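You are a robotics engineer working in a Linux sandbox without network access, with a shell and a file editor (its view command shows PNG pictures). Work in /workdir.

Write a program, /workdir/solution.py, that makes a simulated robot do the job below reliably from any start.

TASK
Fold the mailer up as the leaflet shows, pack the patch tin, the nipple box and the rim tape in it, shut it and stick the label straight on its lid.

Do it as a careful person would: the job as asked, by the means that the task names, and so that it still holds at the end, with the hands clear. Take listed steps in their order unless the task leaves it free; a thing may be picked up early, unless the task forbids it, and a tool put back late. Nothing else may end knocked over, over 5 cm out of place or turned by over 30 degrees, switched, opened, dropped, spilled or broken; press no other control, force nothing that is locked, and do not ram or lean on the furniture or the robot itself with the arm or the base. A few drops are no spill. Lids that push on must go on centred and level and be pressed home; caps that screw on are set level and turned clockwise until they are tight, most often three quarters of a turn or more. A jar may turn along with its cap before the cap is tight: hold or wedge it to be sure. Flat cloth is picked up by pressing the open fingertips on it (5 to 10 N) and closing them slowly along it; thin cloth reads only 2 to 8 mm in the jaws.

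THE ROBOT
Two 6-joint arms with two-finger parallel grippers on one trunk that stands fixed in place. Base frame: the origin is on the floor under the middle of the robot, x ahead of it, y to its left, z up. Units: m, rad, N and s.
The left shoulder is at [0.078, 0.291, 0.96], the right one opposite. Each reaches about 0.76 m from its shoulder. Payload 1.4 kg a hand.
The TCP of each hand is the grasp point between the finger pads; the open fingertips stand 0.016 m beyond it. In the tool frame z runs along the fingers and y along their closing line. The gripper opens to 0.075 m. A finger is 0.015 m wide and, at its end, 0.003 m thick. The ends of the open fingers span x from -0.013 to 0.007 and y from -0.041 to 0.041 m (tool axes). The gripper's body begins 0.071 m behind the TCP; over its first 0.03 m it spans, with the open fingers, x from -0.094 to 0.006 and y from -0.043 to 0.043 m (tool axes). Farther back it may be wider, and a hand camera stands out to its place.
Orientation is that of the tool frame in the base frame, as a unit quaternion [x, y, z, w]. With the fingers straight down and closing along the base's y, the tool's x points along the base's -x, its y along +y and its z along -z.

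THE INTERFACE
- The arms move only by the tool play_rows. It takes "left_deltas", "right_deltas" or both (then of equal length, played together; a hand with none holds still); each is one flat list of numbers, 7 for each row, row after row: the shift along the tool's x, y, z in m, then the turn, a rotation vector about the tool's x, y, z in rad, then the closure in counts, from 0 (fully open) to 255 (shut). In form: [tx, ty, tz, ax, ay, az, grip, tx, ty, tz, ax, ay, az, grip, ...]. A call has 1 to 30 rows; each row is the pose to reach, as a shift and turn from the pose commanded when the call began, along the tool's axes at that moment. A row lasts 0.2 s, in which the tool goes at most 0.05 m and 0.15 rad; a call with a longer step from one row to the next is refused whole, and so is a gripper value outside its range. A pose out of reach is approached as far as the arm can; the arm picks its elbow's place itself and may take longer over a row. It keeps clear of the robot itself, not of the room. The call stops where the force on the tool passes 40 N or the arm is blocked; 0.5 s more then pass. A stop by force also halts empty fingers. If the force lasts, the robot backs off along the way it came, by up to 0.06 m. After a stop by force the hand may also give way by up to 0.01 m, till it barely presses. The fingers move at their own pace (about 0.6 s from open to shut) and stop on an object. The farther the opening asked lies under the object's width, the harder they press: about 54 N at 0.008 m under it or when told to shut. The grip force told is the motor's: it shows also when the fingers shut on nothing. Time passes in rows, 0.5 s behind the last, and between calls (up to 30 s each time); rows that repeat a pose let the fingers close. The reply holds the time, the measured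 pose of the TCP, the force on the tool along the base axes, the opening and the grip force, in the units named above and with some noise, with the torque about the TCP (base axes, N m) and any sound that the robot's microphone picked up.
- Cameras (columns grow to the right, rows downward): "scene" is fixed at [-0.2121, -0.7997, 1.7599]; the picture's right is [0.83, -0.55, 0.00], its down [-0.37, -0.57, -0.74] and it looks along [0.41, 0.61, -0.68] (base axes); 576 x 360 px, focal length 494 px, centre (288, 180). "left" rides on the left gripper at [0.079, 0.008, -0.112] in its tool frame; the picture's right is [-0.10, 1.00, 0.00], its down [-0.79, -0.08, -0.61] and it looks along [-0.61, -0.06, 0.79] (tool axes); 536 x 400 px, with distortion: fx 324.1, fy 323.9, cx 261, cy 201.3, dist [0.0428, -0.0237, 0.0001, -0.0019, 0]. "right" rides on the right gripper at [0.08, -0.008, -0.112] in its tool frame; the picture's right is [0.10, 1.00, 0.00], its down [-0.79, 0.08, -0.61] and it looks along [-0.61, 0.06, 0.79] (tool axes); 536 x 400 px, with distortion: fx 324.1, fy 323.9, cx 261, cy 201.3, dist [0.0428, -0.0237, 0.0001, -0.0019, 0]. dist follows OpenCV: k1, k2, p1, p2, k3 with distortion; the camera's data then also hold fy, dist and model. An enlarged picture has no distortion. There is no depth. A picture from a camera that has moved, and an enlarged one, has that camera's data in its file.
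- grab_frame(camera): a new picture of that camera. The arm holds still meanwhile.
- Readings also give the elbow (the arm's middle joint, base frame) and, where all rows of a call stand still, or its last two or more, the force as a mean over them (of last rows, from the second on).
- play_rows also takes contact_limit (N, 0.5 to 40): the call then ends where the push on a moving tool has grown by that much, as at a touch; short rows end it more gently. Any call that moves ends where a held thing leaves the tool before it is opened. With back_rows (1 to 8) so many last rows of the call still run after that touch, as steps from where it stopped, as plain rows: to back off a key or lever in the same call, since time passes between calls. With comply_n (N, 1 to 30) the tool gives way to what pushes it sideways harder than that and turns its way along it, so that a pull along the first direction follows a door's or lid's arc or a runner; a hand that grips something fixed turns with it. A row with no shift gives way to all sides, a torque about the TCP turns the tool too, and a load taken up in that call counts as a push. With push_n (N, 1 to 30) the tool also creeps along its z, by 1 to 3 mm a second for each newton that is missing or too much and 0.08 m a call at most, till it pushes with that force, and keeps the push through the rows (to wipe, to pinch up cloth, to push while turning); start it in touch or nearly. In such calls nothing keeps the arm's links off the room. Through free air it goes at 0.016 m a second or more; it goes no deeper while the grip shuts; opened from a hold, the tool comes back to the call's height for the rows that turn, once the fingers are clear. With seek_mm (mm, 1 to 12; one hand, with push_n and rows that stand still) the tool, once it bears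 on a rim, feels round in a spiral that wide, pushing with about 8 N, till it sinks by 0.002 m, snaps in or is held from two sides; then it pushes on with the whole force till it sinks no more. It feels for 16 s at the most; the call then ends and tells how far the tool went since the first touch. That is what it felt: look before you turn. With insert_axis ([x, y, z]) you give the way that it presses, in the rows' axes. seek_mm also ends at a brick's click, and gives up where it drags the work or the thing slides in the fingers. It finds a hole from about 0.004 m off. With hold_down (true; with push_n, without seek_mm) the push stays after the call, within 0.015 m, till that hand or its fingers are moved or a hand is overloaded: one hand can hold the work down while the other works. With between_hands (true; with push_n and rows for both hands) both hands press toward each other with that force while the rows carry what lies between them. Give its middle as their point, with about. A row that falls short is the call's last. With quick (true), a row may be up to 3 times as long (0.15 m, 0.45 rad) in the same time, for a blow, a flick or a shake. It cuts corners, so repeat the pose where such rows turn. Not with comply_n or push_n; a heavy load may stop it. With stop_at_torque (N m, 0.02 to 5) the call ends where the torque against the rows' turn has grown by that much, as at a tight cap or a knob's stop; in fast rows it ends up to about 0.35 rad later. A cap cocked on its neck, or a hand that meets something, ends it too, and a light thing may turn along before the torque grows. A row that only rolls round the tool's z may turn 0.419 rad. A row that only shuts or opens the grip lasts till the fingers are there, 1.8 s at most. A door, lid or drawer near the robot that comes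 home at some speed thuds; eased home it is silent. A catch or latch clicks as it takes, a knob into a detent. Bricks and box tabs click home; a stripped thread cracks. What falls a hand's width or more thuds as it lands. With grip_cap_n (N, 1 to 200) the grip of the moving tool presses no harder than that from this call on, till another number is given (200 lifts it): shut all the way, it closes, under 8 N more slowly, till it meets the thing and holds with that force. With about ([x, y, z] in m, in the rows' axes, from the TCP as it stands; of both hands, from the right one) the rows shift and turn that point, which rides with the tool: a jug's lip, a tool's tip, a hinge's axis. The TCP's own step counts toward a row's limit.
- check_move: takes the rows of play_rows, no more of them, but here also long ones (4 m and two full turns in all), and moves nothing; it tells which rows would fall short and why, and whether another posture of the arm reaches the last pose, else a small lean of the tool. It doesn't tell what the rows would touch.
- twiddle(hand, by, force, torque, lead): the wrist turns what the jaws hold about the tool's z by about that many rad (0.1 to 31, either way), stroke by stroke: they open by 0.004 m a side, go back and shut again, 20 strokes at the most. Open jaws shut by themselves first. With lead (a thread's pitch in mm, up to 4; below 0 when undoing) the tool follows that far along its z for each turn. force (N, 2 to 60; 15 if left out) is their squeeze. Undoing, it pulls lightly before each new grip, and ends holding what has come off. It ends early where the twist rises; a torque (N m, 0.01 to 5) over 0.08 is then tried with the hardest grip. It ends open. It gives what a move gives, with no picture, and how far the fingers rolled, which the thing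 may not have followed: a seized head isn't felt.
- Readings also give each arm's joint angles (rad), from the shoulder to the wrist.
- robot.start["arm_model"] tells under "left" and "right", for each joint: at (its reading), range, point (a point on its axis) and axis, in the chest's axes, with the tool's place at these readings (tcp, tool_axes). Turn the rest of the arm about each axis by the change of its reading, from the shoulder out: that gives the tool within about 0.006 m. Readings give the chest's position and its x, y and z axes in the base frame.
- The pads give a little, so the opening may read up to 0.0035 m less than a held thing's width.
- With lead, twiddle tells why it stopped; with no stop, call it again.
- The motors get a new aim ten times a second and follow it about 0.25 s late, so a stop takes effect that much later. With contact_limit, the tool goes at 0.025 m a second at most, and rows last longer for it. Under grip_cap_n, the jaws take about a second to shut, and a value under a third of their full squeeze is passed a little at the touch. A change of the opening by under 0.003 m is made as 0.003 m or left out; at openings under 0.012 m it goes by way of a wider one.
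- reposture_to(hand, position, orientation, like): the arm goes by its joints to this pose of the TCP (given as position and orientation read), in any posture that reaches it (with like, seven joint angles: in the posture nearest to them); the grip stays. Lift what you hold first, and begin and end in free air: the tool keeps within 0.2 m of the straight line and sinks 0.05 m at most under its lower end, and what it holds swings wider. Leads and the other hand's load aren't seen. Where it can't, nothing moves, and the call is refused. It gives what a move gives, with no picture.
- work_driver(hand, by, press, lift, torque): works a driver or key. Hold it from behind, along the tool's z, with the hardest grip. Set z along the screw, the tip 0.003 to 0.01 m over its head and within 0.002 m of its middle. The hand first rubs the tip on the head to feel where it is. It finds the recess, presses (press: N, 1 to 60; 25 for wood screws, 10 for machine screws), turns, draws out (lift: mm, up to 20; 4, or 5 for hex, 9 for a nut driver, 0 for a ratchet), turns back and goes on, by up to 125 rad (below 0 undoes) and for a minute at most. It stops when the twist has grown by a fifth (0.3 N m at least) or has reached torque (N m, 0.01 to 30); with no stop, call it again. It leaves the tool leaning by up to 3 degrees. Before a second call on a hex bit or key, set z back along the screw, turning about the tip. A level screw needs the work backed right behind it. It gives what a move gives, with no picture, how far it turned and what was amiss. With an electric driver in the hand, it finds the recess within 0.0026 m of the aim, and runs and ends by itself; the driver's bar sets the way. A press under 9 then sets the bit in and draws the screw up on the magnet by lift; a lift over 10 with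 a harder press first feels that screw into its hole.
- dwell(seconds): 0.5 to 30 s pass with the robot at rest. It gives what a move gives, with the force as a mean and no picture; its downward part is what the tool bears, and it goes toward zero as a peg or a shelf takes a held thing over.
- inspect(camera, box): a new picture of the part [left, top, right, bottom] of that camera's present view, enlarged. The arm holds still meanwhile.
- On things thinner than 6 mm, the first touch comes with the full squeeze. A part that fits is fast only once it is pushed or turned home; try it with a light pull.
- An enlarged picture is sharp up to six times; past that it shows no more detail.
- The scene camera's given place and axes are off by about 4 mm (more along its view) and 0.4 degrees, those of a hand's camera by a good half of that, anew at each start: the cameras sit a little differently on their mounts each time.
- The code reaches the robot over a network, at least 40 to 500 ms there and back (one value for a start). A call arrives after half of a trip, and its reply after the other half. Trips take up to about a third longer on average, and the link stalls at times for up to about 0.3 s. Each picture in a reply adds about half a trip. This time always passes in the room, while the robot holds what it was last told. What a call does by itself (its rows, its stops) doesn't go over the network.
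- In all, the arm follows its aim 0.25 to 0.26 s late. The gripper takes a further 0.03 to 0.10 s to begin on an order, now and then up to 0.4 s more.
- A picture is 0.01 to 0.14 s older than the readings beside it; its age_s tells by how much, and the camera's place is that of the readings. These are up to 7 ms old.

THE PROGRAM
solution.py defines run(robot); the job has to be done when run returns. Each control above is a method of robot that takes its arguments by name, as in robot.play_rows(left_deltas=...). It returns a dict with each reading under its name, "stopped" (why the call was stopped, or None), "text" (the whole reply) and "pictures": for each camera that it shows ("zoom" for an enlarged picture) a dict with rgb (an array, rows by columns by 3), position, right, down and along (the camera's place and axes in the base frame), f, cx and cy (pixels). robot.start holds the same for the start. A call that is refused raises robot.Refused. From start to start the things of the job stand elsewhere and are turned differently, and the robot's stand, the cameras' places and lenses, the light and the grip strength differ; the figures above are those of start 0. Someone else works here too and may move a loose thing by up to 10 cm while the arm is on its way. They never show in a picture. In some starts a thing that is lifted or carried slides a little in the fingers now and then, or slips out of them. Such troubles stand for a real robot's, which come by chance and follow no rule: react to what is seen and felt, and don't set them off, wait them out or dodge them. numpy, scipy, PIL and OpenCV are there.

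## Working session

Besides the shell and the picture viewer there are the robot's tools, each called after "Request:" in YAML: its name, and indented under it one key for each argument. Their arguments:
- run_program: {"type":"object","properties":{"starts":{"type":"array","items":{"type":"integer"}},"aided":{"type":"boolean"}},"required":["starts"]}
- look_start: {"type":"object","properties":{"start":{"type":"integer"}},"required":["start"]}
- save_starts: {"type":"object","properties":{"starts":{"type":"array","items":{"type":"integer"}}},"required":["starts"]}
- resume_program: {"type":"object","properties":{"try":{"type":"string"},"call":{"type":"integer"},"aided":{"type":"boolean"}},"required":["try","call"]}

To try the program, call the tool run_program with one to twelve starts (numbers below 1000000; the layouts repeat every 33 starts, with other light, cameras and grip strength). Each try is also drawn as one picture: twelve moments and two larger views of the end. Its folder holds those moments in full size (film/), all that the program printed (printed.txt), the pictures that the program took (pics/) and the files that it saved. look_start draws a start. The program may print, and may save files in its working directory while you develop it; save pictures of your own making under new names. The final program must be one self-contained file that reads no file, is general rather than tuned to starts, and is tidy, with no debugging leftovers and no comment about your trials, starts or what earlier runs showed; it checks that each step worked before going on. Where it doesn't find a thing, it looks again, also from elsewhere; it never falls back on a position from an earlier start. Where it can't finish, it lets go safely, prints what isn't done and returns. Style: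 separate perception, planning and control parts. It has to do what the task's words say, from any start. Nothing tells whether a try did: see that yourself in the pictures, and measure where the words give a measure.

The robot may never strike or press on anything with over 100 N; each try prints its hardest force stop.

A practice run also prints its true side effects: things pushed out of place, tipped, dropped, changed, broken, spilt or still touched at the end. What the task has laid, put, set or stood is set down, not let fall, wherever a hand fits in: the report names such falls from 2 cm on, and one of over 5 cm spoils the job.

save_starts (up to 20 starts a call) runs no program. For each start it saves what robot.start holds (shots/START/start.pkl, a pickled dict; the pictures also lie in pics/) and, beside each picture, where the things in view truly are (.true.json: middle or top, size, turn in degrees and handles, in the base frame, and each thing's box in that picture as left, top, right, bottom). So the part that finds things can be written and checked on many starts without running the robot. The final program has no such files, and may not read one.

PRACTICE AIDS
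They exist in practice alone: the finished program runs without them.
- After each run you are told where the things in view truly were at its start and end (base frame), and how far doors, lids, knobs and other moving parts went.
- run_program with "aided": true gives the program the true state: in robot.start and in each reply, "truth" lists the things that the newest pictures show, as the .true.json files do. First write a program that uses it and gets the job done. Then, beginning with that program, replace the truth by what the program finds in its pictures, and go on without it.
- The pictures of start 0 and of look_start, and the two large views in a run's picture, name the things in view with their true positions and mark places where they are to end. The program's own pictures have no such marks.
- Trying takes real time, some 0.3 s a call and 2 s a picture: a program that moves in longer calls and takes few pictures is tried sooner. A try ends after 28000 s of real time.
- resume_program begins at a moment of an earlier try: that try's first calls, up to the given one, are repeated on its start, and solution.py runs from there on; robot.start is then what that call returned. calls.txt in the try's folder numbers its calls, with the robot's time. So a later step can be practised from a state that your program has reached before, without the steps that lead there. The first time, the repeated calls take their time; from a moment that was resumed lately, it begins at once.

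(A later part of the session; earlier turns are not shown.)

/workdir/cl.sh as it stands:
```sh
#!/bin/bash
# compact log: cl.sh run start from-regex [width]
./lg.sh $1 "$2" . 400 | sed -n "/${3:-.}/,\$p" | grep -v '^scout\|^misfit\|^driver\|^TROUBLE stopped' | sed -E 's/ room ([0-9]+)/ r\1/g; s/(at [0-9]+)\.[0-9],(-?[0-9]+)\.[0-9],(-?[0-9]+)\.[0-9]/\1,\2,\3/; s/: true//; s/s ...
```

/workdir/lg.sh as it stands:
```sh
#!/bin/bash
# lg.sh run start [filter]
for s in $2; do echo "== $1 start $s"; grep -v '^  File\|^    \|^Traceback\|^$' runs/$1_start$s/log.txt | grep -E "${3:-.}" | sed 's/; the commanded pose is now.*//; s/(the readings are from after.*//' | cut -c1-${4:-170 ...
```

```bash
cd /workdir && ./cl.sh 097 67 . 190 | head -75
```

```text
== 097 start 67
[57] t=123 s1: at 400,161,-19 0.88 
== raise_front
shove left base [-0.001,-0.001,86,0.234,-0.029] r41 at 380,120,0 
[70] t=151 s2: at 387,137,-14 0.90 
pinch left front [-0.042,10,-0.361] r6 
 [79] pinched 3 l tip [ 41.3 -99.3 0.9] aim-at [-11.5 -11.6 -9.9] F [-5.5 -0.1 24. ] w 70.4 sq 7
 [82] wait front=46 at 383,137,-14 
[89] t=189 s4: at 385,138,-14 front=21 0.87 
sweep left front [0.035,-6,-12,-0.377,0.0,4,0.0] r17 | right base [0.003,0.117,80,32,0.787] r16 
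 [114] wait front=157 feR=-59 feL=-59 at 383,137,-14 
[122] t=270 s6: at 386,138,-14 front=95 feR=-24 feL=-24 0.84 WRONG feL=-33 feR=-33 
== raise_back
lead left front [0.862,14,0.377] r16 at 300,70,0 
[141] t=310 s7: at 301,70,0 front=91 feR=-24 feL=-24 0.86 WRONG feR=-33 feL=-33
pinch left beL [-0.008,-9,-0.87] r16 
 [149] pinched 3 l tip [-113.9 77.7 0.3] aim-at [-5.5 -9. -8. ] F [-0.6 0.5 23.8] w 50.4 sq 6
 [152] wait front=90 feL=-33 beL=56 at 298,72,0 
[159] t=344 s9: at 301,73,0 front=91 feR=-24 feL=-24 beL=27 0.87 WRONG feR=-33 feL=-33 
lead left beL [0.681,23,-0.624] r5 
 [169] wait front=90 back=91 feL=-33 beL=34 at 303,67,1 
[177] t=382 s11: at 307,67,1 front=90 back=42 feR=-24 feL=-24 beL=28 0.80 WRONG feR=-33 feL=-33 
lead left beL [0.778,45,0.89] r9 
TROUBLE the mailer has been moved
[187] t=407 s12: at 283,43,5 front=118 lid=3 feR=14 feL=-15 beL=27 0.49 WRONG feR=-33 feL=-33 front=90
lead left beL [0.641,21,-0.012] r10 
 [198] wait front=90 back=80 feL=-33 beL=34 at 280,37,5 
[207] t=456 s14: at 285,39,4 front=25 back=42 feR=14 feL=-13 beL=28 0.70 WRONG feL=-33 feR=-33
lead left beL [0.708,53,0.321] r16 
 [218] wait front=90 back=121 feL=-33 at 279,35,4 
[226] t=506 s16: at 287,38,4 front=27 back=66 feR=15 feL=-10 0.69 WRONG feR=-33 feL=-33
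shove left base [0.001,-0.001,68,-0.028,-0.437] r19 at 315,30,-8 
[238] t=532 s17: at 305,36,-0 front=74 back=61 feR=-24 0.79 WRONG feL=-33 feR=-33 
lead left beL [0.665,53,0.942] r18 
 [251] wait front=75 back=146 feL=-33 beL=-21 at 300,31,-0 
[259] t=581 s19: at 304,35,-2 front=74 back=84 feR=-24 beR=-11 0.80 WRONG feL=-33 feR=-33
== turn_ears_in
sweep left beL [0.0,-31,-17,-22,-0.883,-12,-8] r12 | right base [0.137,-0.005,102,14,-0.827] r11 
 [268] wait front=75 back=83 feR=-33 beR=-10 beL=144 at 299,34,-2 
[277] t=628 s21: at 304,34,-2 front=74 back=80 lid=-3 feR=-24 beL=86 0.78 WRONG feL=-33 feR=-33
sweep right beR [0.0,36,4,-87,-7,-31,-65] r4 | left base [-0.114,0.009,97,-23,0.555] r14 
 [287] wait front=76 back=84 feR=-33 beR=141 feL=-33 beL=82 at 300,33,-2 
[295] t=677 s23: at 305,32,-2 front=74 back=86 lid=-4 feR=-24 beR=84 beL=87 0.77 WRONG feR=-33 feL=-33
TROUBLE there is no place on the table where the hands reach the work
[366] t=855 s24: at 304,32,-2 front=73 back=86 lid=-4 feR=-24 beR=84 beL=87 0.77 WRONG feR=-33 feL=-33
TROUBLE there is no place on the table where the hands reach the work
[437] t=1047 s25: at 305,32,-2 front=74 back=86 lid=-4 feR=-24 beR=84 beL=87 0.77 WRONG feR=-33 feL=-33
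sweep left feL [0.0,-38,8,-46,-0.668,-5,30] r5 | right base [0.143,-0.004,97,21,-0.563] r17 
 [446] wait front=92 feR=-32 beR=80 feL=-123 beL=82 at 355,11,-21 
[459] t=1102 s27: at 359,12,-21 front=94 back=84 lid=-3 feR=-24 beR=80 feL=119 beL=87 0.72 WRONG feR=-32 feL=-69
lead left front [0.335,43,0.352] r23 at 370,140,12 
[499] t=1170 s28: at 371,136,11 front=91 back=82 feR=-24 beR=79 feL=118 beL=86 0.70 WRONG feL=-69 feR=-32 
lead left front [0.475,22,0.964] r34 
[528] t=1220 s29: at 370,138,0 front=91 back=81 feR=-24 beR=79 feL=117 beL=86 0.74 WRONG feL=-69 feR=-32 
sweep right feR [0.0,25,17,-136,14,-17,-17] r6 | left base [-0.128,-0.001,94,-5,0.747] r16 
 [537] wait front=87 back=79 feR=145 beR=80 feL=-69 beL=82 at 367,137,0 
[545] t=1266 s31: at 370,137,1 front=88 back=81 feR=81 beR=79 feL=116 beL=86 0.72 WRONG feL=-69 
== raise_sides
roll right iR [0.03,28,0.035] r15 | left front [0.042,11,0.715] r16 at 370,137,1 
 [565] before front=86 back=78 feR=92 beR=91 oR=90 tR=30 feL=-69 beL=82 at 377,151,1 
 [575] let go front=91 back=78 feR=87 oR=46 tR=12 feL=-69 beL=82 at 373,145,1 
[582] t=1329 s34: at 376,145,1 front=92 back=80 lid=-4 feR=83 beR=77 oR=47 feL=113 beL=86 0.68 WRONG feL=-69 
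lead left front [0.266,18,0.205] r20 at 380,0,0 
[598] t=1376 s35: at 382,3,0 front=91 back=77 lid=-3 feR=89 beR=82 oR=47 feL=110 beL=86 0.68 
roll left iL [-0.01,-9,-0.187] r16 | right front [-0.06,-3,-0.855] r16 at 382,3,0 
 [618] before front=85 feR=82 oR=46 tR=12 feL=-69 beL=91 oL=89 tL=51 at 380,-10,-1 
 [628] let go front=91 back=73 feR=87 beR=80 oR=45 tR=12 oL=47 tL=24 at 378,-1,-0 
[635] t=1438 s38: at 381,-0,-0 front=92 back=75 lid=-3 feR=92 beR=83 oR=47 feL=109 beL=85 oL=49 tL=13 iL=12 0.67 WRONG tL=24
== roll_sides
roll right iR [0.011,24,0.939] r9 | left beL [0.748,29,-0.868] r9 
 [655] row 2 (right hand): the held thing left the tool
 [658] row 2 (right hand): the held thing left the tool
 [660] before front=91 feR=90 beR=89 oR=89 tR=97 iR=57 beL=92 oL=46 tL=24 at 382,3,3 
 [663] row 5 (right hand): the held thing left the tool
 [666] row 5 (right hand): the held thing left the tool
```

```bash
cd /workdir && cat p/f_see.py
```

```text
# ---------------------------------------------------------------- perception: pictures and the mailer's edges

class View:
    """A picture and its camera."""

    def __init__(self, picture):
        self.rgb = np.asarray(picture["rgb"])
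        u, _, vt = np.linalg.svd(np.stack([picture["right"], picture["down"], picture["along"]], 1))
        self.T = pose(picture["position"], u @ vt)
        self.f = np.array([picture["f"], picture.get("fy", picture["f"])])
        self.centre = np.array([picture["cx"], picture["cy"]]) - 0.5
        self.dist = np.array(picture.get("dist", np.zeros(5)), float)
        self.size = np.array(self.rgb.shape[1::-1])
        red, _, blue = cv2.split(cv2.GaussianBlur(self.rgb.astype(np.float32), (0, 0), 0.7))
        self.tan, self.warmth = red - blue, (red - blue) / (red + 10)
        self.hidden = np.zeros(self.rgb.shape[:2], np.uint8)
        self.doubt = np.r_[[0.001] * 3, [0.003] * 3]

    def project(self, P, T=None):
        T = self.T if T is None else T
        Q = (P - T[:3, 3]) @ T[:3, :3]
        x, y = np.moveaxis(Q[..., :2] / np.maximum(Q[..., 2:], 1e-3), -1, 0)
        k1, k2, p1, p2, k3 = self.dist
        r2 = np.minimum(x * x + y * y, 1.6)
        grow = 1 + r2 * (k1 + r2 * (k2 + r2 * k3))
        return vec(x * grow + 2 * p1 * x * y + p2 * (r2 + 2 * x * x), y * grow + p1 * (r2 + 2 * y * y) + 2 * p2 * x * y) * self.f + self.centre

    def rays(self, pixels):
        K = np.array([[self.f[0], 0, self.centre[0]], [0, self.f[1], self.centre[1]], [0, 0, 1]])
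        flat = cv2.undistortPoints(np.reshape(pixels, (-1, 1, 2)).astype(float), K, self.dist)[:, 0]
        return (vec(*flat.T, 1) @ self.T[:3, :3].T).reshape(np.shape(pixels)[:-1] + (3,))

    def at_height(self, pixels, z):
        rays = self.rays(pixels)
        return self.T[:3, 3] + rays * (z - self.T[2, 3]) / rays[..., 2:]

    def cover(self, parts, spare):
        """A mask of where these convex things show."""
        mask = np.zeros_like(self.hidden)
        for part in parts:
            depth = (part - self.T[:3, 3]) @ self.T[:3, 2]
            if (depth > 0.02).sum() > 2:
                hull = cv2.convexHull(np.clip(self.project(part[depth > 0.02]), -4000, 4000).astype(np.int32))
                cv2.fillConvexPoly(mask, hull, 1)
                cv2.polylines(mask, [hull], True, 1, int(np.clip(2 * spare * self.f[0] / depth.max(), 1, 60)))
        return mask

    def hide(self, parts, spare=0.004):
        """Marks where convex things stand in the way."""
        self.hidden |= self.cover(parts, spare)

    def shows(self, pixels):
        return ((pixels > 2) & (pixels < self.size - 3)).all(-1) & (sample(self.hidden, pixels, cv2.INTER_NEAREST) == 0)


def sample(image, pixels, how=cv2.INTER_LINEAR):
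    count = int(np.prod(pixels.shape[:-1]))
    rows = np.zeros((count // 1024 + 1, 1024, 2), np.float32)
    rows.reshape(-1, 2)[:count] = np.clip(pixels.reshape(-1, 2), -1e4, 1e4)
    values = cv2.remap(image, rows, None, how, borderMode=cv2.BORDER_REPLICATE)
    return values.reshape((-1,) + image.shape[2:])[:count].reshape(pixels.shape[:-1] + image.shape[2:])


def trace_rims():
    """Samples of all panels' rims: panel, point and outward way in its frame, and the crease there (-1: a cut)."""
    names, rims = list(PANELS), []
    for index, (name, panel) in enumerate(PANELS.items()):
        points, ways = rim_points(panel.shape, 0.005)
        outward = ways[:, ::-1] * [1, -1]
        if name == "base":
            for flip in grid(SIDES, SIDES).T:
                slot = rim_points(SLOT * flip, 0.005)
                points, outward = np.vstack([points, slot[0]]), np.vstack([outward, slot[1][:, ::-1] * [1, -1] * flip.prod()])
        points, outward, crease = panel.lift(points), panel.lift(outward), np.full(len(points), -1)
        for other, neighbour in PANELS.items():
            if other == panel.parent or neighbour.parent == name:
                beyond = apply(inv(neighbour.flat) @ panel.flat, points + 0.5 * MM * outward)[:, [0, 2]]
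                crease[inside(neighbour.shape, beyond)] = CREASES.index(name if other == panel.parent else other)
        rims.append((np.full(len(points), names.index(name)), points, outward, crease))
    return [np.concatenate(column) for column in zip(*rims)]


def lineage(name):
    return [name] + lineage(PANELS[name].parent) if name != "base" else []


RIM_PANEL, RIM_POINT, RIM_OUTWARD, RIM_CREASE = trace_rims()
TURNS_WITH = np.array([[crease in lineage(name) for crease in CREASES] for name in PANELS])


class Edges:
    """The mailer's edges as a camera at T should see them."""

    def __init__(self, mailer, view, T, panels=None):
        frames = np.array(list(mailer.frames().values()))
        eye = place(inv(frames), T[:3, 3])
        folded = np.r_[[abs(mailer[name]) > 25 for name in CREASES], True]
        keep = folded[RIM_CREASE]
        if panels is not None:
            keep &= np.isin(RIM_PANEL, panels)
        index = np.flatnonzero(keep)
        panel = RIM_PANEL[index]
        local = RIM_POINT[index] + EY * np.sign(eye[panel, 1:2]) * CARD / 2
        P, outward = place(frames[panel], local), place(frames[panel], local + MM * RIM_OUTWARD[index])
        along = place(frames[panel], local + MM * np.cross(EY, RIM_OUTWARD[index]))
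        pixels = view.project(P, T)
        way = unit(view.project(along, T) - pixels)
        normal = way[:, ::-1] * [1, -1]
        spread = dot(normal, view.project(outward, T) - pixels)
        scale = view.f[0] * MM / norm(P - T[:3, 3])
        seen = view.shows(pixels) & ((P - T[:3, 3]) @ T[:3, 2] > 0.03) & (np.abs(spread) > 0.06 * scale)
        for i, other in enumerate(PANELS.values()):
            rel = apply(inv(frames[i]), outward)
            ray = unit(eye[i] - rel)
            for face in SIDES:
                reach = (face * CARD / 2 - rel[:, 1]) / np.where(np.abs(ray[:, 1]) < 1e-6, 1e-6, ray[:, 1])
                test = np.flatnonzero(seen & (panel != i) & (reach > 0.3 * MM) & (reach < norm(eye[i] - rel)))
                seen[test] = ~inside(other.shape, (rel + reach[:, None] * ray)[test][:, [0, 2]])
        self.frames, self.panel, self.cut = frames, panel[seen], RIM_CREASE[index][seen] < 0
        self.P, self.pixels, self.normal, self.scale = P[seen], pixels[seen], (normal * np.sign(spread)[:, None])[seen], scale[seen]

    def strengths(self, view, offsets):
        """How much the picture looks like the card's end at these pixel offsets across each edge."""
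        def across(image, step):
            return sample(image, self.pixels[:, None] + (offsets + step)[..., None] * self.normal[:, None])

        within, beyond = across(view.tan, -1), across(view.tan, 1)
        drop = (within - beyond) / (np.maximum(np.maximum(within, beyond), 0) + 25)
        shaded = np.clip((across(view.warmth, -1.5) / across(view.warmth, 1.5).clip(0.05) - 0.65) / 0.25, 0.3, 1)
        strength = np.maximum(drop, -drop * np.where(self.cut[:, None], shaded, 0.8)) * np.clip((within - 8) / 12, 0, 1)
        return strength * view.shows(self.pixels[:, None] + offsets[..., None] * self.normal[:, None])

    def match(self, view, reach):
        """The likeliest true place of each edge within reach (px), and a weight for it."""
        offsets = np.linspace(-1, 1, 2 * int(np.clip(2 * reach.max(initial=1), 6, 40)) + 1) * (reach[:, None] + 1)
        strength = self.strengths(view, offsets)
        best = np.clip(np.argmax(strength * np.exp(-0.4 * (offsets / reach[:, None]) ** 2), 1), 1, offsets.shape[1] - 2)
        row = np.arange(len(best))
        a, b, c = (strength[row, best + k] for k in (-1, 0, 1))
        fine = np.clip(0.5 * (a - c) / (a - 2 * b + c - 1e-6), -1, 1) * (offsets[:, 1] - offsets[:, 0])
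        return offsets[row, best] + fine, np.clip((b - 0.05) / 0.15, 0, 1) * np.where(self.cut, 1, 0.3)

    def score(self, view, slack):
        """How well the picture bears these edges out; each that is missing counts against them, and those that coincide count once."""
        offsets = np.linspace(-1, 1, 7) * np.maximum(1, slack / MM * self.scale)[:, None]
        strength = self.strengths(view, offsets) * (1 - 0.3 * np.linspace(-1, 1, 7) ** 2)
        crowd = (1 - cdist(self.pixels, self.pixels) / (4 * self.scale[:, None])).clip(0).sum(1)
        return float(((np.minimum(strength.max(1, initial=0), 0.3) - 0.08) * np.where(self.cut, 1, 0.5) / crowd).sum())


def moved(mailer, x):
    """The mailer shifted by x[:2], turned by x[2] and folded further by the rest (all angles in rad)."""
    T = shift(*x[:2]) @ mailer.T @ turn(EZ, np.degrees(x[2]))
    return Mailer(T, {name: mailer[name] + np.degrees(change) for name, change in zip(CREASES, x[3:])})


class Fit:
    """Fits the mailer's pose and angles, and small errors of the cameras, to the edges in the views."""

    def __init__(self, guess, views, doubt, reaches=(6, 4, 3, 2, 1.5, 1.2, 1.2), cameras=None):
        count = 3 + len(CREASES)
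        prior = 1 / np.concatenate([doubt] + [view.doubt for view in views]) ** 2
        x = np.zeros(len(prior))
        if cameras is not None:
            x[count:] = cameras
        for reach in reaches:
            mailer = moved(guess, x[:count])
            J, miss, weight, soft, panel = (np.concatenate(part) for part in zip(*[
                self.rows(mailer, view, x, count + 6 * i, reach) for i, view in enumerate(views)]))
            step = np.zeros(len(x))
            for _ in range(3):
                trust = weight / (1 + ((miss - J @ step) / soft) ** 2) ** 2
                self.information = (J.T * trust) @ J
                step = np.linalg.solve(self.information + np.diag(prior), J.T @ (trust * miss) - prior * x)
            x += step
        self.mailer, self.cameras = moved(guess, x[:count]), x[count:].reshape(-1, 6)
        self.doubt = np.sqrt(np.diag(np.linalg.inv(self.information + np.diag(prior))))[:count]
        good = (weight > 0) & (np.abs(miss - J @ step) < 1.5 * soft)
        self.expected, self.found = (np.bincount(panel[which], minlength=len(PANELS)) for which in (slice(None), good))

    @staticmethod
    def rows(mailer, view, x, column, reach):
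        T = view.T @ twist(x[column:column + 6])
        edges = Edges(mailer, view, T)
        P = edges.P
        miss, weight = edges.match(view, np.maximum(reach * edges.scale, 1.5))
        pull = np.stack([dot(view.project(P + 1e-5 * way, T) - edges.pixels, edges.normal) for way in np.eye(3)], 1) / 1e-5
        J = np.zeros((len(P), len(x)))
        J[:, :2], J[:, 2] = pull[:, :2], np.cross(P - mailer.T[:3, 3], pull)[:, 2]
        levers = np.cross(edges.frames[1:, :3, 2], P[:, None] - edges.frames[1:, :3, 3])
        J[:, 3:3 + len(CREASES)] = dot(levers, pull[:, None]) * TURNS_WITH[edges.panel]
        J[:, column:column + 6] = -np.c_[pull @ T[:3, :3], np.cross(P - T[:3, 3], pull) @ T[:3, :3]]
        noise = np.hypot(0.5, 0.6 * edges.scale)
        return J, miss, weight / noise ** 2, np.maximum(0.6, 0.55 * reach * edges.scale), edges.panel


def doubts(shift_by=1e-6, turn_by=1e-4, fold_by=1e-4, folds=None):
    """Standard doubt of the mailer's place (m), heading and angles (degrees), in the order that Fit takes."""
    return np.r_[shift_by, shift_by, np.radians([turn_by] + [(folds or {}).get(name, fold_by) for name in CREASES])]


def likeliest_place(guess, views, span, swing):
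    """The mailer at the place within this span (m) and swing (degrees) where blurred views bear its edges out best."""
    steps = np.arange(-span, span + 0.001, 0.008)
    x, y, angle = grid(steps, steps, np.arange(-swing, swing + 1, 3.0))
    places, total = shift(x, y) @ guess.T @ turn(EZ, angle), 0
    for view in views:
        edges = Edges(guess, view, view.T)
        some = np.flatnonzero(edges.cut)[::4]
        if len(some):
            soft = cv2.GaussianBlur(view.tan, (0, 0), 3 * np.median(edges.scale))
            pixels, step = view.project(apply(places @ inv(guess.T), edges.P[some])), 4 * (edges.normal * edges.scale[:, None])[some]
            within, beyond = sample(soft, pixels - step), sample(soft, pixels + step)
            total = total + (np.clip((within - beyond) / (np.maximum(within, beyond).clip(0) + 25), 0, 0.3) * view.shows(pixels)).sum(1)
    return guess.bent({}, places[np.argmax(total)])


class Track:
    """Finds the mailer's place in the views. `firm` gives the angles of the creases that are locked in place."""

    def __init__(self, guess, views, firm):
        guess = guess.bent(firm)
        self.views, self.firm, self.doubt = views, firm, doubts(0.005, 2, 3, dict.fromkeys(firm, 0.5))
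        self.fit = max((self.fitted(start) for start in (guess, likeliest_place(guess, views, 0.024, 9))), key=self.worth)
        if self.share(PANELS) < 0.5:
            self.fit = max(self.fit, self.fitted(likeliest_place(guess, views, 0.12, 45)), key=self.worth)

    def shape(self, worked):
        """The mailer with all its angles; `worked` are the creases whose angles were guessed only roughly."""
        for name in CREASES:
            if kind(name) != "top" and name not in self.firm and (name in worked or self.share([name]) < 0.45):
                self.scan(name, 0.5 if name in worked else 2.5)
        return self.fit.mailer.bent({name: np.clip(self.fit.mailer[name], *self.limits(name)) for name in CREASES} | self.firm)

    @staticmethod
    def limits(name):
        return -24 * (PANELS[name].parent != "base"), 92 if name == "lid" else 130

    def fitted(self, mailer):
        return Fit(mailer, self.views, self.doubt, (7, 5, 3, 2, 1.5, 1.2))

    def score(self, mailer, slack):
        return sum(Edges(mailer, view, view.T @ twist(error)).score(view, slack) for view, error in zip(self.views, self.fit.cameras))

    def worth(self, fit):
        return sum(Edges(fit.mailer, view, view.T @ twist(error)).score(view, 0.0015) for view, error in zip(self.views, fit.cameras))

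    def share(self, names):
        """How much of these panels' edges was found where it should be."""
        index = [list(PANELS).index(name) for name in names]
        return (self.fit.found[index].sum() + 5) / (self.fit.expected[index].sum() + 5)

    def scan(self, name, lead):
        """Tries a crease at all angles, and takes another one if that is better by the lead."""
        mailer, creases = self.fit.mailer, [name] + [("top", name[1])] * (kind(name) == "inner")
        angles = np.arange(-12, 100, 2.0) if len(creases) > 1 else np.arange(*self.limits(name), 4.0)
        shapes = [mailer.bent(dict.fromkeys(creases, angle)) for angle in angles]
        scores = np.array([self.score(shape, 0.003) for shape in shapes]) - 0.02 * np.abs(angles - mailer[name])
        for index in np.argsort(-scores)[:2]:
            if abs(angles[index] - self.fit.mailer[name]) > 3:
                other = self.fitted(shapes[index])
                if self.worth(other) > self.worth(self.fit) + lead + 0.02 * (abs(angles[index] - mailer[name]) - abs(self.fit.mailer[name] - mailer[name])):
                    self.fit = other


def sight_blank(view, blank, rough):
    """A camera's pose in the flat blank's frame and the root of that measurement's weight, or None."""
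    view.doubt = np.r_[[0.02] * 3, [0.06] * 3]
    leads = grid((-0.05, 0, 0.05), (-0.05, 0, 0.05)).T if rough else [(0, 0)]
    fits = [Fit(blank, [view], doubts(), (20, 14, 9, 6, 4, 2.5, 1.5, 1.2), np.r_[0, 0, 0, lead, 0]) for lead in leads]
    fit = max(fits, key=lambda fit: fit.found.sum())
    if fit.found.sum() < max(60, 0.5 * fit.expected.sum()):
        return None
    spread = 2 * np.linalg.inv(fit.information[-6:, -6:] + np.eye(6)) + np.diag([0.0003 ** 2] * 3 + [0.0012 ** 2] * 3)
    return inv(blank.T) @ view.T @ twist(fit.cameras[0]), np.linalg.cholesky(np.linalg.inv(spread)).T


# The corners of the open fingers that stand out most in a hand's own picture (tool frame).
TIP_CORNERS = np.array([[5.7, 38.75, 15.5], [5.7, -38.75, 15.5]]) * MM


def sight_fingertips(view, mount):
    """Pixels of the open fingertips; nan where one does not stand out from its background."""
    tips = []
    for guess in view.project(TIP_CORNERS, mount):
        pixels = guess + np.stack(np.meshgrid(np.arange(-22, 22, 0.25), np.arange(-22, 30, 0.25)), -1)
        light = cv2.GaussianBlur(sample(view.rgb.max(2).astype(np.float32), pixels), (0, 0), 2)
        dark, bright = np.percentile(light[-20:], 10), np.percentile(light[:100], 30)
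        _, labels = cv2.connectedComponents((light < (dark + bright) / 2).astype(np.uint8))
        finger = pixels[labels == np.bincount(labels[-1], labels[-1] > 0).argmax()]
        top = finger[finger[:, 1] < finger[:, 1].min() + 3]
        sharp = bright > 2 * dark + 15 and np.ptp(top[:, 0]) < 9 and top[:, 1].min() > guess[1] - 20
        tips.append([top[:, 0].mean(), top[:, 1].min()] if sharp else [np.nan, np.nan])
    return np.array(tips)


def find_blank(view):
    """The rough pose of the flat blank in a wide view."""
    cell, low = 0.006, np.array([-0.15, -0.75])
    points = vec(*np.meshgrid(low[0] + cell * np.arange(220), low[1] + cell * np.arange(250), indexing="ij"), TABLE + CARD)
    pixels = view.project(points)
    r, g, b = np.moveaxis(sample(view.rgb, pixels).astype(np.float32) + 8, -1, 0)
    known = view.shows(pixels) & (np.maximum(r, g) > 70)
    warmth = (r - b) / r
    split = np.mean(np.percentile(warmth[known], (30, 93)))
    card = (np.clip((warmth - split) / 0.06, -1, 1) * known).astype(np.float32)
    cells = vec(*np.meshgrid(*[cell * np.arange(-57, 58)] * 2, indexing="ij"), 0)
    blank = np.any([inside(panel.shape, apply(inv(panel.flat), cells)[..., [0, 2]]) for panel in PANELS.values()], 0).astype(np.uint8)
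    ring = cv2.dilate(blank, np.ones((7, 7))) - blank
    pattern = (blank / blank.sum() - ring / ring.sum()).astype(np.float32)
    found = []
    for angle in np.arange(0, 360, 3.0):
        fit = cv2.matchTemplate(card, cv2.warpAffine(pattern, cv2.getRotationMatrix2D((57, 57), angle, 1), (115, 115)), cv2.TM_CCORR)
        _, score, _, (j, i) = cv2.minMaxLoc(fit)
        found.append((score, shift(*(low + cell * np.array([i + 57, j + 57])), TABLE + CARD / 2) @ turn(EZ, angle)))
    return max(found, key=lambda pair: pair[0])[1]


def adjust(arms, sightings, fingertips, blank):
    """Fits the arms' errors and the blank's place to the sightings of the blank and of the fingertips."""
    n = len(ERROR_MEAN)

    def placed(x):
        return shift(*x[:2]) @ blank @ turn(EZ, np.degrees(x[2]))

    def misses(x):
        out = [x[-3:] / 0.05]
        for i, arm in enumerate(arms):
            errors = x[i * n:(i + 1) * n]
            out.append((errors - arm.usual_errors()) / ERROR_SPREAD)
            if sightings[arm]:
                views, seen, weights = zip(*sightings[arm])
                cameras = arm.camera(np.array([view.q for view in views]), errors)
                out.append((np.array(weights) @ untwist(inv(placed(x[-3:]) @ np.array(seen)) @ cameras)[..., None]).ravel())
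                tips = views[0].project(TIP_CORNERS, arm.mount @ twist(errors[6:12]))
                out.append(np.nan_to_num(tips - fingertips[arm]).ravel() / 0.6)
        return np.concatenate(out)

    x, left_over = settle(misses, np.r_[arms[0].errors, arms[1].errors, 0, 0, 0], 3.0)
    for i, arm in enumerate(arms):
        arm.errors = x[i * n:(i + 1) * n]
    MISFIT[0] = np.sqrt(np.mean(left_over ** 2))  # dev
    return placed(x[-3:])
```

```bash
cd /workdir && cat p/j_job.py p/c_model.py
```

```text
# ---------------------------------------------------------------- the job

class Bench:
    """What is known of the bench, and the moves and looks that all steps share."""

    def __init__(self, robot):
        self.rig = Rig(robot)
        self.eyes = Eyes(self.rig)
        self.space = Space(TABLE)
        self.planner = Planner(self.space, self.rig.arms)
        self.mailer = self.label = self.holder = None
        self.firm, self.spares = {}, spares()

    def others(self, arm):
        """Points on the other arm and on what it carries."""
        other = self.rig.other(arm)
        return np.vstack([arm_points(other, other.aim_q, other.opening)] + ([] if other.load is None else [apply(other.aim, other.load)]))

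    def obstacles(self):
        return np.vstack([self.space.fixed()] + ([self.mailer.points()] if self.mailer else []))

    def go(self, arm, T, opening=None, insist=True):
        """Takes a hand through free air to a pose; if it insists, an idle hand that bars the way goes high up first."""
        route = partial(self.space.route, arm, arm.solve(T), max(arm.opening, opening or 0), self.obstacles())
        try:
            legs = route(self.others(arm))
        except Trouble:
            if not insist or self.holder not in (None, arm):
                raise
            self.rest(self.rig.other(arm), True)
            legs = route(self.others(arm))
        self.rig.swing(arm, legs, opening)

    def rest(self, arm, high=False):
        """Takes a hand out of the way: high up, or to where it sees the mailer."""
        eye = self.eyes.wide.T[:3, 3]
        T = rest_pose(arm, eye, MIDDLE) if high else watch_pose(self.space, arm, eye, self.mailer, self.others(arm))
        distance, angle = gap(arm.aim, T)
        if distance > 0.03 or angle > 0.1:
            self.go(arm, T, insist=not high)
        self.rig.realign(arm)
        if arm.opening < 0.045:
            self.rig.grip(arm, OPEN)

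    def rest_both(self, high=False):
        for arm in sorted(self.rig.arms, key=lambda arm: arm.aim[2, 3] + arm.sign * arm.aim[1, 3]):
            self.rest(arm, high)

    def track(self):
        views = [self.eyes.scene(self.mailer.points(), 0.04)] + [self.eyes.hand(arm) for arm in self.rig.arms]
        return Track(self.mailer, views, self.firm)

    def look(self, *worked):
        """Measures the mailer anew; `worked` are the creases that were bent since the last look."""
        lost = False
        for _ in range(4):
            self.rest_both(lost)
            track, guess = self.track(), self.mailer
            mailer = track.shape(CREASES if lost else worked)
            lost = track.share(PANELS) < 0.33
            if not lost:
                self.mailer = mailer
                if gap(mailer.T, guess.T)[0] < 0.035:
                    return
        raise Trouble("the mailer is lost from sight")

    def confirm(self):
        """Makes sure that the mailer still lies where it was seen."""
        distance, angle = gap(self.track().fit.mailer.T, self.mailer.T)
        if distance > 0.012 or angle > 0.12:
            raise Trouble("the mailer has been moved")

    def seek_blank(self):
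        """The flat blank as the scene camera sees it, and that view. Failing its own, a hand's view tells it where to look."""
        for arm in (None, *self.rig.arms):
            blank = Mailer(find_blank(self.eyes.hand(arm) if arm else self.eyes.scene(MIDDLE, 0.04)))
            wide = self.eyes.scene(blank.points(), 0.04)
            fit = Fit(blank, [wide], doubts(0.03, 4), (25, 16, 10, 6, 4, 3, 2, 2))
            if fit.found.sum() > 0.4 * fit.expected.sum():
                return fit.mailer, wide
        raise Trouble("the mailer's blank is not in sight")

    def calibrate(self, blank):
        """Finds both arms' errors from how the hands see the blank in many postures; gives the blank's true pose."""
        arms, T = self.rig.arms, blank.T
        sightings, fingertips = {arm: [] for arm in arms}, {}
        for arm in arms:
            tips = []
            for viewpoint in survey_poses(self.space, arm, blank.T, self.others(arm), 7):
                self.go(arm, viewpoint, OPEN)
                view = self.eyes.hand(arm)
                seen = sight_blank(view, blank.bent({}, T), len(sightings[arm]) < 3)
                tips.append(sight_fingertips(view, arm.mount))
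                fingertips[arm] = np.ma.median(np.ma.masked_invalid(tips), 0).filled(np.nan)
                if seen:
                    sightings[arm].append((view, *seen))
                    T = adjust(arms, sightings, fingertips, T)
            self.rest(arm, True)
        return T if all(len(found) > 3 for found in sightings.values()) else None

    def survey(self):
        """Finds the blank and, from how the cameras see it, the errors of both arms and of the scene camera."""
        self.rest_both(True)
        blank, _ = self.seek_blank()
        for _ in range(3):
            before, T = blank.T, self.calibrate(blank)
            blank, wide = self.seek_blank()
            if T is not None and gap(before, blank.T)[0] < 0.004:
                self.mailer = Mailer(T)
                self.space.front = self.mailer.points()[:, 0].min()
                return self.eyes.correct_scene(wide, Fit(self.mailer, [wide], doubts(), (20, 14, 9, 6, 4, 3, 2, 2)).cameras[0])
            for arm in self.rig.arms:
                arm.errors = arm.usual_errors()
        raise Trouble("the hands' cameras do not make the blank out")

    def scout(self):
        """Looks over both sides of the table for the spares, the label and what else must not be touched."""
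        views, found = [], {name: [] for name in PATTERNS}
        for arm in self.rig.arms:
            middle = vec(0.44, 0.35 * arm.sign, TABLE)
            side = [self.eyes.scene(middle + grid((-0.24, 0.24), (-0.27, 0.27), (0, 0.1)).T)]
            for y in (0.24, 0.4, 0.58):
                self.go(arm, scout_pose(self.space, arm, vec(0.42, y * arm.sign, TABLE), self.obstacles(), self.others(arm)), OPEN)
                side.append(self.eyes.hand(arm))
            self.rest(arm, True)
            for (name, pattern), view in itertools.product(PATTERNS.items(), side):
                T, score = pattern.find([view], pattern.area(middle, (0.24, 0.28)))
                found[name] += [(score + (view is not side[0]), T)] * int(score > SURE)
            views += side
        self.scouted = views  # dev
        for name, candidates in found.items():
            print("scout", name, [(T[:2, 3] * 1000, round(float(score), 2)) for score, T in candidates])  # dev
            if candidates:
                self.note(name, max(candidates, key=lambda pair: pair[0])[1])
        driver = find_driver(views)
        if driver is not None:
            self.space.things["driver"] = driver_points(driver)
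        for name in PATTERNS:
            if not found[name]:
                self.locate(name, pose(self.row().mean(0)) if name in self.spares and len(self.row()) else None)
        self.space.tray = tray_pose(self.row())
        self.space.things["tray"] = apply(self.space.tray, TRAY_RIM)

    def row(self):
        """The places of the spares that have been seen."""
        return np.array([spare.T[:3, 3] for spare in self.spares.values() if spare.T is not None])

    def note(self, name, top):
        """Takes note of where the top of a spare or the label was seen."""
        if name == "label":
            self.label, self.space.things["feeder"] = top, feeder_berth(top)
        else:
            self.spares[name].lies(top)
            self.space.things[name] = self.spares[name].points()

    def overlook(self, target, slant=(0, 0), arm=None):
        """The view of a hand that goes above the target."""
        arm = arm or max(self.rig.arms, key=lambda arm: arm.sign * target[1])
        if self.holder is None:
            self.rest(self.rig.other(arm))
        self.go(arm, overlook_pose(self.space, arm, target, slant, self.obstacles(), self.others(arm)), OPEN)
        return self.eyes.hand(arm)

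    def anchored(self, view):
        """The view with its camera placed by how the shut mailer shows in it."""
        fit = Fit(self.mailer, [view], doubts(0.004, 1.5))
        view.T = self.mailer.T @ inv(fit.mailer.T) @ view.T @ twist(fit.cameras[0])
        print("anchor", untwist(inv(self.mailer.T) @ fit.mailer.T)[[0, 1, 5]] * [1e3, 1e3, 57.3], fit.found.sum(), fit.expected.sum()); keepview(view, "laid")  # dev
        return view

    def sight_label(self, view, raised=0):
        """The label's pose on the lid, and its score."""
        goal = label_place(self.mailer)
        pattern = label_pattern(goal[2, 3], raised)
        return pattern.find([self.anchored(view)], pattern.area(goal[:3, 3], 0.04), goal)

    def haunts(self, pattern, last):
        """Where to look for a thing: where it was, where the scene camera suggests, in the mailer, and all over the table."""
        if last is not None:
            yield last[:3, 3]
        self.rest_both(high=True)
        yield pattern.find([self.eyes.scene()], pattern.area((0.45, 0), (0.27, 0.6)))[0][:3, 3]
        yield self.mailer.T[:3, 3]
        yield from grid((0.3, 0.52), (-0.4, -0.15, 0.15, 0.4), [TABLE]).T

    def locate(self, name, last):
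        """Finds a spare or the label from close above; as shiny things glare, from more than one side if need be. Gives the view."""
        pattern = PATTERNS[name]
        for spot in self.haunts(pattern, last):
            for slant in ((0, 0), (0.35, 0), (0.1, 0.3), (0.1, -0.3)):
                view = self.overlook(vec(*spot[:2], pattern.height), slant)
                view.hide(self.mailer.raised(), 0.002)
                T, score = pattern.find([view], pattern.area(spot, 0.16))
                keepview(view, "locate"); print("locate", name, T[:2, 3] * 1000, "%.0f %.2f" % (heading(T), score))  # dev
                if score > SURE and norm((T[:3, 3] - spot)[:2]) < 0.05:
                    self.note(name, T)
                    return view
                spot = T[:3, 3] if score > SURE else spot
        raise Trouble(f"the {name} is not in sight")

# ---------------------------------------------------------------- model of the mailer
# Its frame: x to its right, y to its back, z up, from the middle of the base panel.
# A panel's frame: x from its crease outward, y out of its inner face, z along the crease.

CARD = 3 * MM
SIDES = (1, -1)


class Panel:
    def __init__(self, parent, crease, outward, outline):
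        self.parent = parent
        out = vec(*outward, 0)
        self.flat = pose(vec(*crease, 0) * MM, np.stack([out, EZ, np.cross(out, EZ)], 1))
        shape = apply(inv(self.flat), vec(*np.array(outline).T, 0) * MM)[:, [0, 2]]
        self.shape = shape if cv2.contourArea(shape.astype(np.float32) * 1000, True) > 0 else shape[::-1]
        self.length, self.low, self.high = shape[:, 0].max(), shape[:, 1].min(), shape[:, 1].max()
        face = grid(np.arange(shape[:, 0].min() + 0.008, self.length, 0.012), np.arange(self.low + 0.008, self.high, 0.012)).T
        self.points = self.lift(np.vstack([rim_points(self.shape, 0.008)[0], face[inside(self.shape, face)]]))

    @staticmethod
    def lift(points, height=0.0):
        return vec(points[..., 0], height, points[..., 1])


def cut_blank():
    """The die line in mm. Panels at the sides are named with their side: 1 right, -1 left."""
    def whole(half):
        return half + [(-x, y) for x, y in half[::-1] if x]

    panels = {
        "base": Panel(None, (0, 0), (1, 0), whole([(88.2, -56.5), (88.2, 56.5)])),
        "front": Panel("base", (0, -56.5), (0, -1),
                       whole([(84.8, -56.5), (84.8, -129.2), (11, -129.2), (9.3, -123.4), (5.3, -119.5), (0, -118.2)])),
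        "back": Panel("base", (0, 56.5), (0, 1), whole([(84.8, 56.5), (84.8, 129.2)])),
        "lid": Panel("back", (0, 129.2), (0, 1), whole([(76.6, 129.2), (76.6, 237.5)])),
        "flap": Panel("lid", (0, 237.5), (0, 1),
                      whole([(71.9, 237.5), (71.9, 283), (70.5, 291), (65.4, 299), (58, 303.8), (50, 305.3)]))}
    ear = [(84.8, 60), (132, 60), (136, 64), (136, 111), (111, 125.2), (84.8, 127)]
    wing = [(76.6, 131.8), (87, 133.3), (94.2, 135.8), (107.5, 143), (117.5, 151.6), (129.2, 164.2), (139.5, 178.3),
            (139.5, 209.5), (76.6, 231.5)]
    strips = {"outer": [(88.2, 56.4), (93, 57.7), (161.3, 57.7)], "top": [(161.3, 53.5), (168, 53.3)],
              "inner": [(168, 53.3), (237, 50.5), (237, 41), (239.5, 38.5), (239.5, 21), (237, 18.5)]}
    for side in SIDES:
        for wall, end in (("front", -1), ("back", 1)):
            panels[wall + " ear", side] = Panel(wall, (84.8 * side, 88 * end), (side, 0), np.array(ear) * [side, end])
        panels["wing", side] = Panel("lid", (76.6 * side, 194), (side, 0), np.array(wing) * [side, 1])
        parent = "base"
        for name, half in strips.items():
            outline = np.array(half + [(x, -y) for x, y in half[::-1]]) * [side, 1]
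            panels[name, side] = Panel(parent, (half[0][0] * side, 0), (side, 0), outline)
            parent = name, side
    return panels


PANELS = cut_blank()
CREASES = list(PANELS)[1:]
SLOT = np.array([(78.6, 18.5), (78.6, 41), (83.4, 41), (83.4, 18.5)]) * MM
LINKS = {name: inv(PANELS[PANELS[name].parent].flat) @ PANELS[name].flat for name in CREASES}


class Mailer:
    """The mailer's pose and fold angles."""

    def __init__(self, T, angles=None):
        self.T = T
        self.angles = angles or dict.fromkeys(CREASES, 0.0)

    def __getitem__(self, name):
        return self.angles[name]

    def bent(self, changes, T=None):
        return Mailer(self.T if T is None else T, {**self.angles, **changes})

    def frames(self):
        frames = {"base": self.T @ PANELS["base"].flat}
        for name in CREASES:
            frames[name] = frames[PANELS[name].parent] @ LINKS[name] @ turn(EZ, self.angles[name])
        return frames

    def frame(self, name):
        if name == "base":
            return self.T @ PANELS["base"].flat
        return self.crease(name) @ turn(EZ, self.angles[name])

    def crease(self, name):
        """The panel's frame as if it were not folded."""
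        return self.frame(PANELS[name].parent) @ LINKS[name]

    def points(self):
        return self.parted([])[1]

    def parted(self, names):
        """Points on these panels, and points on all others."""
        points = {name: apply(frame, PANELS[name].points) for name, frame in self.frames().items()}
        return [np.vstack([np.zeros((0, 3))] + [P for name, P in points.items() if (name in names) == which]) for which in (True, False)]

    def raised(self):
        """The corners of each panel but the base."""
        return [apply(frame, Panel.lift(PANELS[name].shape)) for name, frame in self.frames().items() if name != "base"]


def finished(side):
    """The angles of a side whose tabs are in their slots."""
    return {("front ear", side): 90, ("back ear", side): 90, ("outer", side): 90, ("top", side): 80, ("inner", side): 100}


SHUT = {"lid": 90, "flap": 90, ("wing", 1): 90, ("wing", -1): 90}
SQUARE = np.array([(1, 1), (-1, 1), (-1, -1), (1, -1)]) / 2
PACKING_ROOM = np.array([(72, 58), (-72, 58), (-72, -49), (72, -49)]) * MM


def sprung(angle):
    """The angle to which a crease springs back from its deepest fold."""
    return max(0.0, 0.65 * angle - 9)


def kind(name):
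    return name if isinstance(name, str) else name[0]


# ---------------------------------------------------------------- model of the spares

class Spare:
    """A thing to pack. Its frame T stands under its middle, with x along its length.
    Its slot is a place in the mailer, where the jaws hold it along the mailer's x, turned by `spin` from its own x."""

    def __init__(self, name, size, slot, spin, nudge=0):
        self.name, self.size, self.slot, self.spin, self.nudge = name, np.array(size) * MM, shift(*np.array(slot) * MM, CARD / 2), spin, nudge * MM
        self.round = size[0] == size[1]
        angle = np.arange(0, 360, 15)
        self.outline = (vec(cosd(angle), sind(angle)) if self.round else np.array([(1, 1), (-1, 1), (-1, -1), (1, -1)])) * self.size[:2] / 2
        self.T = None

    @property
    def top(self):
        return self.T @ shift(z=self.size[2])

    def lies(self, top):
        self.T = top @ shift(z=-self.size[2])

    def points(self):
        rim = rim_points(self.outline, 0.008)[0]
        return apply(self.T, np.vstack([vec(*(share * rim).T, z) for share, z in ((1, 0.004), (1, self.size[2]), (0.5, self.size[2]))]))


def spares():
    things = [Spare("rim tape", (52, 52, 16), (27, 26), 0, -5), Spare("nipple box", (58, 40, 17), (24, -23), 0, -5),
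              Spare("patch tin", (70, 42, 16), (-41, 4), 90)]
    return {spare.name: spare for spare in things}


def tray_pose(row):
    """The tray's pose, from where the spares lie on it."""
    return pose(row.mean(0), axes(EZ, np.linalg.svd(row - row.mean(0))[2][0]))


TRAY = np.array([0.24, 0.12])
TRAY_RIM = vec(*rim_points(SQUARE * TRAY, 0.01)[0].T, 0.008)


# ---------------------------------------------------------------- model of the label and its feeder
# The label's frame: x to its right, y to the top of its text, z out of its face. It bends between thirds of its sides.

LABEL = np.array([100, 92]) * MM
THIRD = LABEL / 3


def bent_corner(side, roll, tilt):
    """The frame of a front corner of the label when its side is raised by `roll` and its front by `tilt`."""
    return shift(side * THIRD[0] / 2) @ turn(EY, -side * roll) @ shift(0, -THIRD[1] / 2) @ turn(EX, -tilt)


def drooping(points, side, bends):
    """Points of the label as it hangs from a front corner, for each set of bends: those of the front row in its three columns,
    then those between the columns, all from the held side on."""
    def hinge(spot, axis, angle):
        return pose(spot) @ turn(axis, angle) @ pose(-spot)

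    fronts = hinge(-THIRD[1] / 2 * EY, EX, bends[:, :3])
    columns = [inv(fronts[:, 0])]
    for x, angle in zip((0.5, -0.5), bends[:, 3:].T):
        columns.append(columns[-1] @ hinge(side * x * THIRD[0] * EX, EY, -side * angle))
    tiles = [T for index, column in enumerate(columns) for T in (column @ fronts[:, index], column)]
    tile = 2 * np.digitize(-side * points[:, 0] / THIRD[0], (-0.5, 0.5)) + (points[:, 1] > -THIRD[1] / 2)
    hanging = np.empty((len(bends), len(points), 3))
    for index, T in enumerate(tiles):
        hanging[:, tile == index] = apply(T, points[tile == index])
    return hanging


def label_grip(side, way, across, deep, flip):
    """The tool in the frame of a front corner of the label, coming from its front turned by `way` to its side."""
    back = vec(side * sind(way), -cosd(way), 0)
    R = axes(-back, np.where(flip < 0, -1, 1)[..., None] * np.cross(back, EZ))
    return pose(vec(side * (THIRD[0] - across), deep - THIRD[1], 0) - R @ TIP, R)


def feeder_points(label):
    """Points on the feeder and its lip, from the pose of the label on it."""
    lip = grid(np.linspace(-0.052, 0.052, 27), (-0.0305, -0.026), (-0.002, 0)).T
    return np.vstack([block_points(label @ shift(0, 0.0365, -0.075), (0.12, 0.118, 0.075), 0.01), apply(label, lip)])


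def feeder_berth(label):
    """Points round the feeder and its label, for the hands to keep off while they have other work."""
    edge = grid(np.linspace(-0.05, 0.05, 11), [-0.048], [0]).T
    return np.vstack([block_points(label @ shift(0, 0.0365, -0.075), (0.131, 0.129, 0.079), 0.01), apply(label, edge)])


def driver_points(foot):
    """Points on the driver in its holder, and on the rim of the wheel that stands beyond it."""
    angle = np.arange(0, 360, 10)
    rim = foot + vec(0, np.sign(foot[1]) * 0.255 + 0.19 * cosd(angle), 0.2 + 0.19 * sind(angle))
    return np.vstack([block_points(pose(foot), (0.03, 0.03, 0.122)), block_points(pose(foot), (0.075, 0.075, 0.015), 0.025), rim - 0.02 * EX, rim + 0.02 * EX])


def label_place(mailer):
    """Where the label belongs on the shut lid."""
    return mailer.T @ shift(0.012, 0.001, PANELS["back"].length + CARD / 2)


def sits_well(label, mailer):
    return (np.abs(untwist(inv(label_place(mailer)) @ label)[[0, 1, 5]]) < [0.012, 0.007, 0.07]).all()
```

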